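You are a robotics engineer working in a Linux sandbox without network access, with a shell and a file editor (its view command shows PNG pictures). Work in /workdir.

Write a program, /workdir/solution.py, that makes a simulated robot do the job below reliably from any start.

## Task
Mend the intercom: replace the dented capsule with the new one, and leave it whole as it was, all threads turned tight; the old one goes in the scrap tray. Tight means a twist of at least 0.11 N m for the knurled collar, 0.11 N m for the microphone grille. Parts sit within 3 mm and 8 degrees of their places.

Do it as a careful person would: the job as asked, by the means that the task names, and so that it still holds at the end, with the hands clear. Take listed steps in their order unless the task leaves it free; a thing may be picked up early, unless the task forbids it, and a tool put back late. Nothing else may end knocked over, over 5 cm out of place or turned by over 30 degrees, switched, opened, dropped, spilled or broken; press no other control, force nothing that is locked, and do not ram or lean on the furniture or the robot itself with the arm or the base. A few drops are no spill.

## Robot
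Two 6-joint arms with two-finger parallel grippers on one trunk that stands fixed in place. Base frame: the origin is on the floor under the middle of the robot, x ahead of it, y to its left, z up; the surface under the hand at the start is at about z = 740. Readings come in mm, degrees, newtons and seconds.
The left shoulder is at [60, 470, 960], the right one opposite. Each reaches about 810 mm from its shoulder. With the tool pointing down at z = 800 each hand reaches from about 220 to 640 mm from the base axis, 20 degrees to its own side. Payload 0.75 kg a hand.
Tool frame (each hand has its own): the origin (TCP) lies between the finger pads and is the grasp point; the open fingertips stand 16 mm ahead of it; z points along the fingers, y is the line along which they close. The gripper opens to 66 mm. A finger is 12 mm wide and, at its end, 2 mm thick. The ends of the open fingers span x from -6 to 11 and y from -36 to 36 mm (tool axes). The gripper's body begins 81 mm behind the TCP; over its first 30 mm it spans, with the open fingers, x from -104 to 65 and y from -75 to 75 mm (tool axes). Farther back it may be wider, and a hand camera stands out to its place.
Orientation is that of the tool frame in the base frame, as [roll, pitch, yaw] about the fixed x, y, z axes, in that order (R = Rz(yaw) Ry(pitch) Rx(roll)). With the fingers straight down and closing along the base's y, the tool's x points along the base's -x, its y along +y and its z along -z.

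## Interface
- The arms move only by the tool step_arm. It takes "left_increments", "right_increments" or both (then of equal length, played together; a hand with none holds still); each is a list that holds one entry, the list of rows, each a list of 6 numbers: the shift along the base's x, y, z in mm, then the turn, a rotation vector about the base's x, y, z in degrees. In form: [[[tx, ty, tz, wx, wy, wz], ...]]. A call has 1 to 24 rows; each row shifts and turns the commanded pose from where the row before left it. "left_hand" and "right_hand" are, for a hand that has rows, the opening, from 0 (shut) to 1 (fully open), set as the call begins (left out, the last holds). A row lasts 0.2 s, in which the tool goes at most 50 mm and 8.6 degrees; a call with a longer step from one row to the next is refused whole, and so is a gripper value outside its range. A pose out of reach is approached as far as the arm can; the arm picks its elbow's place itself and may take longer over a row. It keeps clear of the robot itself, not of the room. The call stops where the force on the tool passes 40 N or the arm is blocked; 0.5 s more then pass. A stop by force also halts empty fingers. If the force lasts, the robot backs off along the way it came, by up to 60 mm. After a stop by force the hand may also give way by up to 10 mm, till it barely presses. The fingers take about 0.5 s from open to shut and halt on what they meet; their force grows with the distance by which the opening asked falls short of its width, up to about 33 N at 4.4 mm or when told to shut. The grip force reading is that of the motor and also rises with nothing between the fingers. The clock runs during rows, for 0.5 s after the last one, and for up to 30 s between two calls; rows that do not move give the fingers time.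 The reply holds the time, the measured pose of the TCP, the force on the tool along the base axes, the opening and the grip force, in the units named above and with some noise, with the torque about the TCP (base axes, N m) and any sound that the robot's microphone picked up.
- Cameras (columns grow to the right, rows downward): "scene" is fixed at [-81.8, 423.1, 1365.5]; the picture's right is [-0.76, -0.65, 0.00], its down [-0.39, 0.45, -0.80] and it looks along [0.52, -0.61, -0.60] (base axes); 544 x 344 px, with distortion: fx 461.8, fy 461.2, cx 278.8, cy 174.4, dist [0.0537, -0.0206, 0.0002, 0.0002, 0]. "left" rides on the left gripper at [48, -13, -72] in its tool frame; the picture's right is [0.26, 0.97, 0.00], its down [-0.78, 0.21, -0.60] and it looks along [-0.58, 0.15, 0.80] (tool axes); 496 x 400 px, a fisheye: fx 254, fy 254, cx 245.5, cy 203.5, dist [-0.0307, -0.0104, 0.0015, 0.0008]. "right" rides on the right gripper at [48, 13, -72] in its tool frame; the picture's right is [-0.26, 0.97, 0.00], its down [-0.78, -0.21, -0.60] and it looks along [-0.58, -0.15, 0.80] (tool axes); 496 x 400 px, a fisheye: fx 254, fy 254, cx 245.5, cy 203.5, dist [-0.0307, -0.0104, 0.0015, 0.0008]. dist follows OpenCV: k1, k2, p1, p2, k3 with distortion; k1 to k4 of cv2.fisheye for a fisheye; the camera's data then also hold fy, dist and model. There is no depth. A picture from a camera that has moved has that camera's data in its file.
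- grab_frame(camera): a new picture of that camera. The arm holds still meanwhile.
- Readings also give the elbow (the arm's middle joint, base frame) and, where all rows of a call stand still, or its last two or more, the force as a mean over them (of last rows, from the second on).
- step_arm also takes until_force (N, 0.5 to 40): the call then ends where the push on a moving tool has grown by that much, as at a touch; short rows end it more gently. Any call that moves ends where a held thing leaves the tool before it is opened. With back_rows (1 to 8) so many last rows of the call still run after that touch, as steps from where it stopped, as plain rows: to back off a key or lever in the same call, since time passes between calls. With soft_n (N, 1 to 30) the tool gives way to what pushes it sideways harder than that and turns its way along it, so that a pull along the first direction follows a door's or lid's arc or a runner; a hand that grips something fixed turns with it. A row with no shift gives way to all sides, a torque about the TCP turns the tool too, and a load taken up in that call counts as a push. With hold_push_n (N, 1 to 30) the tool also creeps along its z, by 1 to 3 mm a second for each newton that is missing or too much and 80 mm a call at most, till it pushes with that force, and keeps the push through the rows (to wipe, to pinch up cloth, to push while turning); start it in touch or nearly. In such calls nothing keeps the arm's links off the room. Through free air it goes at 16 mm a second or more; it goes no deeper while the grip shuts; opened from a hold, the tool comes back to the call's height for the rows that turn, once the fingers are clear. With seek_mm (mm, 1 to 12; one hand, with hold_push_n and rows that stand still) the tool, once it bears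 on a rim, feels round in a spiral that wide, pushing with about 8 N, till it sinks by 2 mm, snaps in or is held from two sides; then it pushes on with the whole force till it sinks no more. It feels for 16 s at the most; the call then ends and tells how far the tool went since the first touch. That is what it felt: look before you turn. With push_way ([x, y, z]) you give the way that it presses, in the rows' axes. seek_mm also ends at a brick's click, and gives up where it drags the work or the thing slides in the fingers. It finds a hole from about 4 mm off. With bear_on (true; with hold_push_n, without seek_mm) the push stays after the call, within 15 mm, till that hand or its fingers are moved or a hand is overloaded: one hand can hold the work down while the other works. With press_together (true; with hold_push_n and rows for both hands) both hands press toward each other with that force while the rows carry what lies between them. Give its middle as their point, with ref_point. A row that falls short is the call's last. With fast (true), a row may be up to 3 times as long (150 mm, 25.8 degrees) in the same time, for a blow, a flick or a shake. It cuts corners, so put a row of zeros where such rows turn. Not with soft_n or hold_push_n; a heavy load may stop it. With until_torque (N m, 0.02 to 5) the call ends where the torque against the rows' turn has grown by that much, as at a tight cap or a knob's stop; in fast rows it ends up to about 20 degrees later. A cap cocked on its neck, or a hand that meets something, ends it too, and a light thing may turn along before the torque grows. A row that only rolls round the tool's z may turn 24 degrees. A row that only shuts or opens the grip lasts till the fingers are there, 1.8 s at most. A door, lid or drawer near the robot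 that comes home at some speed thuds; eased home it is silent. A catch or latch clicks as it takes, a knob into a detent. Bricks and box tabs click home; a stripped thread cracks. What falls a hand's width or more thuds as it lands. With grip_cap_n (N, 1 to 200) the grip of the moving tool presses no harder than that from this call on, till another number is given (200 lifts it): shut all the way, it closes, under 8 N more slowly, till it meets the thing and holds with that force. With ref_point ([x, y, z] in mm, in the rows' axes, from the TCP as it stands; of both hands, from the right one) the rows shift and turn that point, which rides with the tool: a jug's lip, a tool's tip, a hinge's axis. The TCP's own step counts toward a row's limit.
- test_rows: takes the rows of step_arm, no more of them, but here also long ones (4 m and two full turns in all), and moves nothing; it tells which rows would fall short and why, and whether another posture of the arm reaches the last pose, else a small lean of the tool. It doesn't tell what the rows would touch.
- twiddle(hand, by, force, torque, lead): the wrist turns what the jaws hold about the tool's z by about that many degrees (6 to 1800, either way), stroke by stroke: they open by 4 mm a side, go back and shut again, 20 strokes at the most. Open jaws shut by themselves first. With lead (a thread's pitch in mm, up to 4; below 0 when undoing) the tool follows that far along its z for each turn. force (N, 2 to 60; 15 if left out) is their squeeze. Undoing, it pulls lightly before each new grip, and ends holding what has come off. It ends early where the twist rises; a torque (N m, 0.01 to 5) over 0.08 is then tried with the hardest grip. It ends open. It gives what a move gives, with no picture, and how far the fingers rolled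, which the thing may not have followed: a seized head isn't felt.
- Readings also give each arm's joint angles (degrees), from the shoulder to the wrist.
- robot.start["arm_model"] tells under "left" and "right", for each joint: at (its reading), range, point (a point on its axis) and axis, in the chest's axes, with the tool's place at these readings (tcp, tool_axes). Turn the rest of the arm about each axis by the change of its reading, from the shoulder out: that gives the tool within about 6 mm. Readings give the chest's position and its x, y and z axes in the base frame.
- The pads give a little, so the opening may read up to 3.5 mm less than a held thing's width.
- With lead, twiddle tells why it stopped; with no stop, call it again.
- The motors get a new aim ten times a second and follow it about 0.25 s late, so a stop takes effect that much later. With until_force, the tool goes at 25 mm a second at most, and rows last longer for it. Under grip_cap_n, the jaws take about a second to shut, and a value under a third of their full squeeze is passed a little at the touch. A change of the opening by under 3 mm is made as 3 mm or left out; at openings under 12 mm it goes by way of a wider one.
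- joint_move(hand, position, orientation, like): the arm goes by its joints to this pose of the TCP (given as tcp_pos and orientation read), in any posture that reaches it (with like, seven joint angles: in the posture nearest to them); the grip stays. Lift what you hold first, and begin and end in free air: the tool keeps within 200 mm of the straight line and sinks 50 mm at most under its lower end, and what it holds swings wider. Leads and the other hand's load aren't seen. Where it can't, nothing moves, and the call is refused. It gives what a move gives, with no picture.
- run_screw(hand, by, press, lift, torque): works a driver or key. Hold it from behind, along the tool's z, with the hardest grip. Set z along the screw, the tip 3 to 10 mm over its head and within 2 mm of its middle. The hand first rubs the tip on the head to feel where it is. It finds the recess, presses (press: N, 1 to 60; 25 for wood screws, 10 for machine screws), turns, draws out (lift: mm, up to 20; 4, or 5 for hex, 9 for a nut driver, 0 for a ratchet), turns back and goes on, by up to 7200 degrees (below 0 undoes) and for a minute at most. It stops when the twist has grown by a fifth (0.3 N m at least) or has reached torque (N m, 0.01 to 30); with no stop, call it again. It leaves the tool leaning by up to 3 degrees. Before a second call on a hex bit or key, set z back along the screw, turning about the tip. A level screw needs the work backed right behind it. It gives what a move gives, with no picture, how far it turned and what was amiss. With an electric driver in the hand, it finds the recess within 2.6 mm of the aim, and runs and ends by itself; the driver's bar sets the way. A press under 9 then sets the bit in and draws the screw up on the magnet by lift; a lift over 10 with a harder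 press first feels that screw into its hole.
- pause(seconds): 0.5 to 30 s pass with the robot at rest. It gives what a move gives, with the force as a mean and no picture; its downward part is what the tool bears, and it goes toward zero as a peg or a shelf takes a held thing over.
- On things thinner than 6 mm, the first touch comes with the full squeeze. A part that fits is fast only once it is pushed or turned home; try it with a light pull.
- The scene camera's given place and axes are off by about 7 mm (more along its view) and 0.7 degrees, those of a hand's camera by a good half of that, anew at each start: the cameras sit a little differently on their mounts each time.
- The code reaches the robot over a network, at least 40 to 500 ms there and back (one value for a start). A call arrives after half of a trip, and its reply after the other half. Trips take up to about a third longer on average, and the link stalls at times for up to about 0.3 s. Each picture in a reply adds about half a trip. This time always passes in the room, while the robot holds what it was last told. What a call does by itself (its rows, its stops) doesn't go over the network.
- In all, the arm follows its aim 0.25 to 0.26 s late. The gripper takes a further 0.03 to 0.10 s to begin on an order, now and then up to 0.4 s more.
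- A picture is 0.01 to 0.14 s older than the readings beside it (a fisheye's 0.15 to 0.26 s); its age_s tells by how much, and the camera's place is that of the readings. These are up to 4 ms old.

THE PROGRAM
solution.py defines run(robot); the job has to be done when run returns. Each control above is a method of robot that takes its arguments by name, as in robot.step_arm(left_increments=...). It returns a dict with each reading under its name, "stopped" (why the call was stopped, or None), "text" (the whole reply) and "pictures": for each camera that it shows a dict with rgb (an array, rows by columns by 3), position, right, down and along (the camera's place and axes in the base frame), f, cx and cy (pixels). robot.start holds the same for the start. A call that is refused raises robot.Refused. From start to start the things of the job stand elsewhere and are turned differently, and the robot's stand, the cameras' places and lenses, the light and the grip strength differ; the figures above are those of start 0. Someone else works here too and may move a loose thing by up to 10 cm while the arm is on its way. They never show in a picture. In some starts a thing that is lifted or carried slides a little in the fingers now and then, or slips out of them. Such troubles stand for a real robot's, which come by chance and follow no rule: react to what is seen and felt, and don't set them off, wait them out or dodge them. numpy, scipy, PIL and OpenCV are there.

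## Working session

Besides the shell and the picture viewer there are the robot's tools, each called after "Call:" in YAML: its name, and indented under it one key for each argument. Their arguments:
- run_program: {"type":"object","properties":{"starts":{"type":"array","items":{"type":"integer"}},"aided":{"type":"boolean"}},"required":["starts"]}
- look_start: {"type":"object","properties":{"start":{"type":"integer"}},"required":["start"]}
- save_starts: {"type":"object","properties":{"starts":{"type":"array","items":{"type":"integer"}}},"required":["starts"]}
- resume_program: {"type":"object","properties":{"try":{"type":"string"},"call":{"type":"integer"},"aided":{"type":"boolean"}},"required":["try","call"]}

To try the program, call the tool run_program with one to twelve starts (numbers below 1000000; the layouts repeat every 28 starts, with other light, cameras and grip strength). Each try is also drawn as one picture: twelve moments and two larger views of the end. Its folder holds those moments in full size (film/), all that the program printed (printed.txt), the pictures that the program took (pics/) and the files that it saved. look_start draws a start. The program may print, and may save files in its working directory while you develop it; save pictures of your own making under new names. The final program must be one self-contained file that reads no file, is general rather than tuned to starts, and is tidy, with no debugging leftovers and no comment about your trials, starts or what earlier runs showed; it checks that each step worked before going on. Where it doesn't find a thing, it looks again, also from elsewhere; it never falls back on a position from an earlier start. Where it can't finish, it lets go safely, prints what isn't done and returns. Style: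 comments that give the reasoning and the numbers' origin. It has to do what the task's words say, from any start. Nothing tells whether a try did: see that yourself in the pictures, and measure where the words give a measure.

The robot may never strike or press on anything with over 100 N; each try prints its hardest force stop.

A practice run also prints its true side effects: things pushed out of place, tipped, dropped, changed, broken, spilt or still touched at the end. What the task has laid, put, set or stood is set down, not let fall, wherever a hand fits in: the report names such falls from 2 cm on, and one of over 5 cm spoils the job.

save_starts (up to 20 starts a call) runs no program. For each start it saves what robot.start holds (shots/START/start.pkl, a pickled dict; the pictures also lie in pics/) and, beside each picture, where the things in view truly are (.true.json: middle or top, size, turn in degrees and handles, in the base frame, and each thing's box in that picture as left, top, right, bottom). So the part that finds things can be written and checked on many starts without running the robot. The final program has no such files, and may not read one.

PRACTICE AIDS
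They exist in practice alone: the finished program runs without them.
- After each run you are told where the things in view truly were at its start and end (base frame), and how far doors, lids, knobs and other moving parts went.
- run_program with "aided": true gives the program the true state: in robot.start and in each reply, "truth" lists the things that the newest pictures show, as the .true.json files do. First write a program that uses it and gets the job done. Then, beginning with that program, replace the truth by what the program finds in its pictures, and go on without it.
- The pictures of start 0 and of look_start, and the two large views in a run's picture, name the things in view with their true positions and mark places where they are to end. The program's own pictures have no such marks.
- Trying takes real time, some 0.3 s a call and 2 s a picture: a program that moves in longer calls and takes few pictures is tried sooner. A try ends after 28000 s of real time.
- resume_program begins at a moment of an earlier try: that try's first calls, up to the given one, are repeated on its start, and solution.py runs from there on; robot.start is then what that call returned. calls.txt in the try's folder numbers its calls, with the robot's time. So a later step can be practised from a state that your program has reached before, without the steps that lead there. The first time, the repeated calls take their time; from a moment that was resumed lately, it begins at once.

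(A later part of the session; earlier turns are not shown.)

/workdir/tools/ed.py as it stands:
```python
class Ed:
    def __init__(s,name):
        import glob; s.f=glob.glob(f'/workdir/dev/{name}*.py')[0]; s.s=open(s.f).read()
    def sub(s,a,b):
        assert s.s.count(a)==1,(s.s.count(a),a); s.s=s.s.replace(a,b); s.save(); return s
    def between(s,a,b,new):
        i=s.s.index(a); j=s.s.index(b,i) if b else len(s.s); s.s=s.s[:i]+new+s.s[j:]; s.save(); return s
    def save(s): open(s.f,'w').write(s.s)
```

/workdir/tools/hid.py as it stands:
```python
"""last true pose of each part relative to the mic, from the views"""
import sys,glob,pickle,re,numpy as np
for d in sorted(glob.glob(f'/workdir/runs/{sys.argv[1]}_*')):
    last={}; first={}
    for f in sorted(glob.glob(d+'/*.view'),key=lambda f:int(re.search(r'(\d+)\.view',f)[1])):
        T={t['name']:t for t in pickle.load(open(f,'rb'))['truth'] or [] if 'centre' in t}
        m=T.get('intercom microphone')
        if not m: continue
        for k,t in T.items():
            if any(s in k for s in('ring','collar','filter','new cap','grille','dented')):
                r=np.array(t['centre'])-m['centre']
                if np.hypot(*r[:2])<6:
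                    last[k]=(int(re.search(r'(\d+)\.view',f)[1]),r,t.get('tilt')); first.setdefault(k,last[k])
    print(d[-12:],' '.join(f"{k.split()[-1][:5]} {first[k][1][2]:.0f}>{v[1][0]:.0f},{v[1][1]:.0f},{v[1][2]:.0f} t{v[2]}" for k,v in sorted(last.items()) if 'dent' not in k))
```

Call:
run_program:
  starts: [263,264,265,266,267,268,269,270,271,272,273,274]
  aided: true

```text
start 263: the program ran to its end; ended at 1237 s after 885 calls; force stops 0; side effects: none; picture: runs/084_start263/film.png
truly, at the start (base frame, mm): intercom microphone middle [276.0, -140.0, 778.0], turned -60.0 degrees; new capsule middle [381.0, -263.0, 763.0], turned -107.0 degrees; microphone grille middle [276.0, -140.0, 831.0], turned -60.0 degrees; scrap tray top [396.0, 146.0, 744.0], turned -69.0 degrees; scrap tray middle [396.0, 146.0, 751.0], turned -69.0 degrees; capsule board middle [413.0, -268.0, 748.0], turned -92.0 degrees; intercom leaflet middle [627.0, -123.0, 873.0], turned -89.0 degrees
truly, at the end (base frame, mm): intercom microphone middle [276.0, -140.0, 778.0], turned -59.0 degrees; microphone grille middle [276.0, -140.0, 831.0], turned 3.0 degrees; dented capsule middle [392.0, 147.0, 759.0], turned 9.0 degrees; scrap tray top [396.0, 146.0, 744.0], turned -69.0 degrees; scrap tray middle [396.0, 146.0, 751.0], turned -69.0 degrees; t-shirt middle [548.0, 405.0, 751.0], its own corners (two of the hem, then the upper outer ends) [[705.0, 451.0, 749.0], [705.0, 359.0, 750.0], [603.0, 305.0, 750.0], [603.0, 506.0, 750.0]], the middle of its top edge [731.0, 405.0, 742.0], 29% lying open; intercom leaflet middle [627.0, -123.0, 873.0], turned -89.0 degrees; capsule board middle [414.0, -268.0, 748.0], turned -92.0 degrees
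885 done 885 1236

start 264: the program ran to its end; ended at 1445 s after 1039 calls; force stops 0; side effects: none; picture: runs/084_start264/film.png
truly, at the start (base frame, mm): intercom microphone middle [340.0, -56.0, 778.0], turned -65.0 degrees; new capsule middle [334.0, -243.0, 752.0], turned -36.0 degrees; microphone grille middle [340.0, -56.0, 831.0], turned -65.0 degrees; scrap tray top [559.0, 3.0, 744.0], turned -162.0 degrees; capsule board middle [269.0, -284.0, 748.0], turned -128.0 degrees; intercom leaflet middle [624.0, -246.0, 873.0], turned -139.0 degrees; scrap tray middle [559.0, 3.0, 751.0], turned -162.0 degrees
truly, at the end (base frame, mm): intercom microphone middle [340.0, -58.0, 778.0], turned -60.0 degrees; new capsule middle [340.0, -58.0, 825.0], turned 10.0 degrees; microphone grille middle [340.0, -58.0, 831.0], turned 14.0 degrees; dented capsule middle [534.0, -13.0, 756.0], turned 144.0 degrees; scrap tray top [559.0, 4.0, 744.0], turned -162.0 degrees; scrap tray middle [559.0, 4.0, 751.0], turned -162.0 degrees; intercom leaflet middle [624.0, -246.0, 873.0], turned -139.0 degrees; t-shirt middle [851.0, 76.0, 751.0], its own corners (two of the hem, then the upper outer ends) [[994.0, -3.0, 749.0], [929.0, -68.0, 750.0], [819.0, -34.0, 750.0], [961.0, 108.0, 750.0]], the middle of its top edge [980.0, -53.0, 742.0], 29% lying open; capsule board middle [269.0, -284.0, 748.0], turned -128.0 degrees
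1039 done 1039 1443

start 265: the program ran to its end; ended at 1758 s after 1147 calls; force stops 0; side effects: none; picture: runs/084_start265/film.png
truly, at the start (base frame, mm): intercom microphone middle [337.0, -92.0, 778.0], turned -102.0 degrees; new capsule middle [520.0, -207.0, 752.0], turned -60.0 degrees; microphone grille middle [337.0, -92.0, 831.0], turned -102.0 degrees; scrap tray top [468.0, 167.0, 744.0], turned -62.0 degrees; capsule board middle [444.0, -246.0, 748.0], turned -89.0 degrees; scrap tray middle [468.0, 167.0, 751.0], turned -62.0 degrees; intercom leaflet middle [677.0, -54.0, 873.0], turned -96.0 degrees
truly, at the end (base frame, mm): intercom microphone middle [338.0, -94.0, 778.0], turned -104.0 degrees; microphone grille middle [338.0, -94.0, 831.0], turned -33.0 degrees; dented capsule middle [466.0, 168.0, 759.0], turned -134.0 degrees; scrap tray top [468.0, 167.0, 744.0], turned -62.0 degrees; scrap tray middle [468.0, 167.0, 751.0], turned -62.0 degrees; t-shirt middle [598.0, 405.0, 751.0], its own corners (two of the hem, then the upper outer ends) [[755.0, 450.0, 749.0], [755.0, 358.0, 750.0], [653.0, 305.0, 750.0], [653.0, 506.0, 750.0]], the middle of its top edge [781.0, 405.0, 742.0], 29% lying open; intercom leaflet middle [677.0, -54.0, 873.0], turned -96.0 degrees; capsule board middle [444.0, -246.0, 748.0], turned -89.0 degrees
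1147 done 1147 1756

start 266: the program ran to its end; ended at 1326 s after 878 calls; force stops 0; side effects: none; picture: runs/084_start266/film.png
truly, at the start (base frame, mm): intercom microphone middle [368.0, -101.0, 778.0], turned -124.0 degrees; new capsule middle [444.0, -293.0, 763.0], turned -173.0 degrees; microphone grille middle [368.0, -101.0, 831.0], turned -124.0 degrees; scrap tray top [417.0, 85.0, 744.0], turned -95.0 degrees; scrap tray middle [417.0, 85.0, 751.0], turned -95.0 degrees; capsule board middle [409.0, -314.0, 748.0], turned -81.0 degrees; intercom leaflet middle [616.0, -67.0, 873.0], turned -99.0 degrees; t-shirt middle [548.0, 355.0, 751.0], its own corners (two of the hem, then the upper outer ends) [[705.0, 400.0, 749.0], [705.0, 308.0, 750.0], [603.0, 255.0, 750.0], [603.0, 456.0, 750.0]], the middle of its top edge [731.0, 355.0, 742.0], 29% lying open
truly, at the end (base frame, mm): intercom microphone middle [370.0, -103.0, 778.0], turned -122.0 degrees; new capsule middle [370.0, -103.0, 825.0], turned 167.0 degrees; microphone grille middle [370.0, -103.0, 831.0], turned -61.0 degrees; dented capsule middle [402.0, 68.0, 756.0], turned 134.0 degrees; scrap tray top [417.0, 85.0, 744.0], turned -95.0 degrees; scrap tray middle [417.0, 85.0, 751.0], turned -95.0 degrees; intercom leaflet middle [616.0, -67.0, 873.0], turned -99.0 degrees; t-shirt middle [548.0, 355.0, 751.0], its own corners (two of the hem, then the upper outer ends) [[705.0, 400.0, 749.0], [705.0, 308.0, 750.0], [603.0, 255.0, 750.0], [603.0, 456.0, 750.0]], the middle of its top edge [731.0, 355.0, 742.0], 29% lying open; capsule board middle [408.0, -315.0, 748.0], turned -81.0 degrees
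878 done 878 1324

start 267: the program ran to its end; ended at 1549 s after 1015 calls; force stops 0; side effects: none; picture: runs/084_start267/film.png
truly, at the start (base frame, mm): intercom microphone middle [345.0, -91.0, 778.0], turned -41.0 degrees; new capsule middle [384.0, -234.0, 752.0], turned -111.0 degrees; microphone grille middle [345.0, -91.0, 831.0], turned -41.0 degrees; scrap tray top [448.0, 155.0, 744.0], turned -119.0 degrees; capsule board middle [458.0, -250.0, 748.0], turned -83.0 degrees; scrap tray middle [448.0, 155.0, 751.0], turned -119.0 degrees; intercom leaflet middle [662.0, -98.0, 873.0], turned -95.0 degrees
truly, at the end (base frame, mm): intercom microphone middle [343.0, -95.0, 778.0], turned -40.0 degrees; microphone grille middle [343.0, -95.0, 831.0], turned 16.0 degrees; dented capsule middle [448.0, 154.0, 759.0], turned -113.0 degrees; scrap tray top [448.0, 155.0, 744.0], turned -119.0 degrees; scrap tray middle [448.0, 155.0, 751.0], turned -119.0 degrees; t-shirt middle [598.0, 405.0, 751.0], its own corners (two of the hem, then the upper outer ends) [[755.0, 450.0, 749.0], [755.0, 358.0, 750.0], [653.0, 305.0, 750.0], [653.0, 506.0, 750.0]], the middle of its top edge [781.0, 405.0, 742.0], 29% lying open; intercom leaflet middle [662.0, -98.0, 873.0], turned -95.0 degrees; capsule board middle [458.0, -250.0, 748.0], turned -83.0 degrees
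1015 done 1015 1547

start 268: the program ran to its end; ended at 1342 s after 915 calls; force stops 0; side effects: none; picture: runs/084_start268/film.png
truly, at the start (base frame, mm): intercom microphone middle [319.0, -102.0, 778.0], turned -77.0 degrees; new capsule middle [492.0, -324.0, 763.0], turned 73.0 degrees; microphone grille middle [319.0, -102.0, 831.0], turned -77.0 degrees; scrap tray top [459.0, 61.0, 744.0], turned -94.0 degrees; scrap tray middle [459.0, 61.0, 751.0], turned -94.0 degrees; capsule board middle [455.0, -299.0, 748.0], turned -77.0 degrees; intercom leaflet middle [677.0, -128.0, 873.0], turned -100.0 degrees
truly, at the end (base frame, mm): intercom microphone middle [319.0, -103.0, 778.0], turned -77.0 degrees; new capsule middle [319.0, -103.0, 825.0], turned 48.0 degrees; microphone grille middle [319.0, -103.0, 831.0], turned 0.0 degrees; dented capsule middle [445.0, 49.0, 756.0], turned 163.0 degrees; scrap tray top [460.0, 62.0, 744.0], turned -94.0 degrees; scrap tray middle [460.0, 62.0, 751.0], turned -94.0 degrees; intercom leaflet middle [677.0, -128.0, 873.0], turned -100.0 degrees; capsule board middle [454.0, -299.0, 748.0], turned -77.0 degrees; t-shirt middle [598.0, 355.0, 751.0], its own corners (two of the hem, then the upper outer ends) [[755.0, 400.0, 749.0], [755.0, 308.0, 750.0], [653.0, 255.0, 750.0], [653.0, 456.0, 750.0]], the middle of its top edge [781.0, 355.0, 742.0], 29% lying open
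396 Trying again, since the knurled collar is not where it was.
915 done 915 1340

start 269: the program ran to its end; ended at 1994 s after 1191 calls; force stops 0; side effects: none; picture: runs/084_start269/film.png
truly, at the start (base frame, mm): intercom microphone middle [433.0, -110.0, 778.0], turned -147.0 degrees; new capsule middle [504.0, -258.0, 755.0], turned -46.0 degrees; microphone grille middle [433.0, -110.0, 831.0], turned -147.0 degrees; scrap tray top [437.0, 67.0, 744.0], turned -99.0 degrees; capsule board middle [464.0, -304.0, 748.0], turned -104.0 degrees; scrap tray middle [437.0, 67.0, 751.0], turned -99.0 degrees; intercom leaflet middle [672.0, -69.0, 873.0], turned -100.0 degrees
truly, at the end (base frame, mm): intercom microphone middle [432.0, -111.0, 778.0], turned -146.0 degrees; new capsule middle [432.0, -111.0, 825.0], turned -178.0 degrees; microphone grille middle [432.0, -111.0, 831.0], turned -17.0 degrees; dented capsule middle [417.0, 48.0, 756.0], turned 100.0 degrees; scrap tray top [437.0, 67.0, 744.0], turned -99.0 degrees; scrap tray middle [437.0, 67.0, 751.0], turned -99.0 degrees; intercom leaflet middle [672.0, -69.0, 873.0], turned -100.0 degrees; capsule board middle [464.0, -304.0, 748.0], turned -104.0 degrees; t-shirt middle [598.0, 355.0, 751.0], its own corners (two of the hem, then the upper outer ends) [[755.0, 401.0, 749.0], [755.0, 309.0, 750.0], [653.0, 255.0, 750.0], [653.0, 456.0, 750.0]], the middle of its top edge [781.0, 355.0, 742.0], 29% lying open
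577 Trying again, since the grille is not where it was.
764 Trying again, since the arm was stopped on its way.
829 Trying again, since the arm does not get to its place.
1191 done 1191 1992

start 270: the program ran to its end; ended at 1179 s after 858 calls; force stops 0; side effects: none; picture: runs/084_start270/film.png
truly, at the start (base frame, mm): intercom microphone middle [352.0, -200.0, 778.0], turned -55.0 degrees; new capsule middle [415.0, -330.0, 763.0], turned -69.0 degrees; microphone grille middle [352.0, -200.0, 831.0], turned -55.0 degrees; scrap tray top [434.0, 82.0, 744.0], turned -94.0 degrees; scrap tray middle [434.0, 82.0, 751.0], turned -94.0 degrees; capsule board middle [447.0, -351.0, 748.0], turned -89.0 degrees; intercom leaflet middle [667.0, -185.0, 873.0], turned -89.0 degrees
truly, at the end (base frame, mm): intercom microphone middle [352.0, -203.0, 778.0], turned -56.0 degrees; new capsule middle [352.0, -203.0, 825.0], turned -48.0 degrees; microphone grille middle [352.0, -203.0, 831.0], turned 22.0 degrees; dented capsule middle [423.0, 64.0, 756.0], turned -25.0 degrees; scrap tray top [435.0, 83.0, 744.0], turned -94.0 degrees; scrap tray middle [435.0, 83.0, 751.0], turned -94.0 degrees; t-shirt middle [598.0, 305.0, 751.0], its own corners (two of the hem, then the upper outer ends) [[755.0, 351.0, 749.0], [755.0, 259.0, 750.0], [653.0, 205.0, 750.0], [653.0, 406.0, 750.0]], the middle of its top edge [781.0, 305.0, 742.0], 29% lying open; intercom leaflet middle [667.0, -185.0, 873.0], turned -89.0 degrees; capsule board middle [448.0, -351.0, 748.0], turned -89.0 degrees
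858 done 858 1178

start 271: the program ran to its end; ended at 1710 s after 1212 calls; force stops 0; side effects: none; picture: runs/084_start271/film.png
truly, at the start (base frame, mm): intercom microphone middle [325.0, -155.0, 778.0], turned -40.0 degrees; new capsule middle [483.0, -286.0, 752.0], turned 176.0 degrees; microphone grille middle [325.0, -155.0, 831.0], turned -40.0 degrees; scrap tray top [443.0, 75.0, 744.0], turned -72.0 degrees; scrap tray middle [443.0, 75.0, 751.0], turned -72.0 degrees; capsule board middle [435.0, -344.0, 748.0], turned -123.0 degrees; intercom leaflet middle [661.0, -201.0, 873.0], turned -99.0 degrees; t-shirt middle [598.0, 305.0, 751.0], its own corners (two of the hem, then the upper outer ends) [[755.0, 351.0, 749.0], [755.0, 259.0, 750.0], [653.0, 205.0, 750.0], [653.0, 406.0, 750.0]], the middle of its top edge [781.0, 305.0, 742.0], 29% lying open
truly, at the end (base frame, mm): intercom microphone middle [320.0, -158.0, 778.0], turned -36.0 degrees; new capsule middle [320.0, -158.0, 825.0], turned -143.0 degrees; microphone grille middle [320.0, -158.0, 831.0], turned 19.0 degrees; dented capsule middle [436.0, 56.0, 756.0], turned -29.0 degrees; scrap tray top [443.0, 76.0, 744.0], turned -72.0 degrees; scrap tray middle [443.0, 76.0, 751.0], turned -72.0 degrees; t-shirt middle [598.0, 305.0, 751.0], its own corners (two of the hem, then the upper outer ends) [[755.0, 351.0, 749.0], [755.0, 259.0, 750.0], [653.0, 205.0, 750.0], [653.0, 406.0, 750.0]], the middle of its top edge [781.0, 305.0, 742.0], 29% lying open; intercom leaflet middle [661.0, -201.0, 873.0], turned -99.0 degrees; capsule board middle [435.0, -344.0, 748.0], turned -123.0 degrees
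514 Trying again, since the new capsule is not where it was.
1212 done 1212 1708

start 272: the program ran to its end; ended at 1286 s after 1019 calls; force stops 0; side effects: none; picture: runs/084_start272/film.png
truly, at the start (base frame, mm): intercom microphone middle [347.0, -183.0, 778.0], turned -85.0 degrees; new capsule middle [351.0, -396.0, 752.0], turned 94.0 degrees; microphone grille middle [347.0, -183.0, 831.0], turned -85.0 degrees; scrap tray top [415.0, 55.0, 744.0], turned -76.0 degrees; capsule board middle [425.0, -363.0, 748.0], turned -86.0 degrees; scrap tray middle [415.0, 55.0, 751.0], turned -76.0 degrees; intercom leaflet middle [608.0, -214.0, 873.0], turned -91.0 degrees
truly, at the end (base frame, mm): intercom microphone middle [346.0, -186.0, 778.0], turned -79.0 degrees; new capsule middle [346.0, -186.0, 825.0], turned -95.0 degrees; microphone grille middle [346.0, -186.0, 831.0], turned 3.0 degrees; dented capsule middle [421.0, 60.0, 759.0], turned -79.0 degrees; scrap tray top [415.0, 56.0, 744.0], turned -76.0 degrees; scrap tray middle [415.0, 56.0, 751.0], turned -76.0 degrees; t-shirt middle [548.0, 305.0, 751.0], its own corners (two of the hem, then the upper outer ends) [[705.0, 350.0, 749.0], [705.0, 258.0, 750.0], [603.0, 205.0, 750.0], [603.0, 406.0, 750.0]], the middle of its top edge [731.0, 305.0, 742.0], 29% lying open; intercom leaflet middle [608.0, -214.0, 873.0], turned -91.0 degrees; capsule board middle [425.0, -363.0, 748.0], turned -86.0 degrees
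1019 done 1019 1285

start 273: the program ran to its end; ended at 1341 s after 846 calls; force stops 0; side effects: none; picture: runs/084_start273/film.png
truly, at the start (base frame, mm): intercom microphone middle [389.0, -153.0, 778.0], turned -117.0 degrees; new capsule middle [440.0, -327.0, 763.0], turned 83.0 degrees; microphone grille middle [389.0, -153.0, 831.0], turned -117.0 degrees; scrap tray top [373.0, 129.0, 744.0], turned -92.0 degrees; scrap tray middle [373.0, 129.0, 751.0], turned -92.0 degrees; capsule board middle [416.0, -302.0, 748.0], turned -96.0 degrees; intercom leaflet middle [628.0, -75.0, 873.0], turned -87.0 degrees
truly, at the end (base frame, mm): intercom microphone middle [389.0, -154.0, 778.0], turned -118.0 degrees; new capsule middle [389.0, -154.0, 825.0], turned 110.0 degrees; microphone grille middle [389.0, -154.0, 831.0], turned -57.0 degrees; dented capsule middle [369.0, 108.0, 756.0], turned -41.0 degrees; scrap tray top [373.0, 129.0, 744.0], turned -92.0 degrees; scrap tray middle [373.0, 129.0, 751.0], turned -92.0 degrees; intercom leaflet middle [628.0, -75.0, 873.0], turned -87.0 degrees; t-shirt middle [548.0, 355.0, 751.0], its own corners (two of the hem, then the upper outer ends) [[705.0, 400.0, 749.0], [705.0, 308.0, 750.0], [603.0, 255.0, 750.0], [603.0, 456.0, 750.0]], the middle of its top edge [731.0, 355.0, 742.0], 29% lying open; capsule board middle [416.0, -302.0, 748.0], turned -96.0 degrees
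846 done 846 1339

start 274: the program ran to its end; ended at 1467 s after 914 calls; force stops 0; side effects: none; picture: runs/084_start274/film.png
truly, at the start (base frame, mm): intercom microphone middle [282.0, -38.0, 778.0], turned -122.0 degrees; new capsule middle [357.0, -207.0, 755.0], turned 177.0 degrees; microphone grille middle [282.0, -38.0, 831.0], turned -122.0 degrees; scrap tray top [401.0, 181.0, 744.0], turned -111.0 degrees; capsule board middle [430.0, -262.0, 748.0], turned -90.0 degrees; intercom leaflet middle [622.0, -18.0, 873.0], turned -84.0 degrees; scrap tray middle [401.0, 181.0, 751.0], turned -111.0 degrees
truly, at the end (base frame, mm): intercom microphone middle [282.0, -40.0, 778.0], turned -121.0 degrees; microphone grille middle [282.0, -40.0, 831.0], turned 45.0 degrees; dented capsule middle [399.0, 181.0, 756.0], turned 44.0 degrees; scrap tray top [401.0, 181.0, 744.0], turned -111.0 degrees; scrap tray middle [401.0, 181.0, 751.0], turned -111.0 degrees; t-shirt middle [548.0, 405.0, 751.0], its own corners (two of the hem, then the upper outer ends) [[705.0, 450.0, 749.0], [705.0, 358.0, 750.0], [603.0, 305.0, 750.0], [603.0, 506.0, 750.0]], the middle of its top edge [731.0, 405.0, 742.0], 29% lying open; intercom leaflet middle [622.0, -18.0, 873.0], turned -84.0 degrees; capsule board middle [430.0, -262.0, 748.0], turned -90.0 degrees
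914 done 914 1465
```

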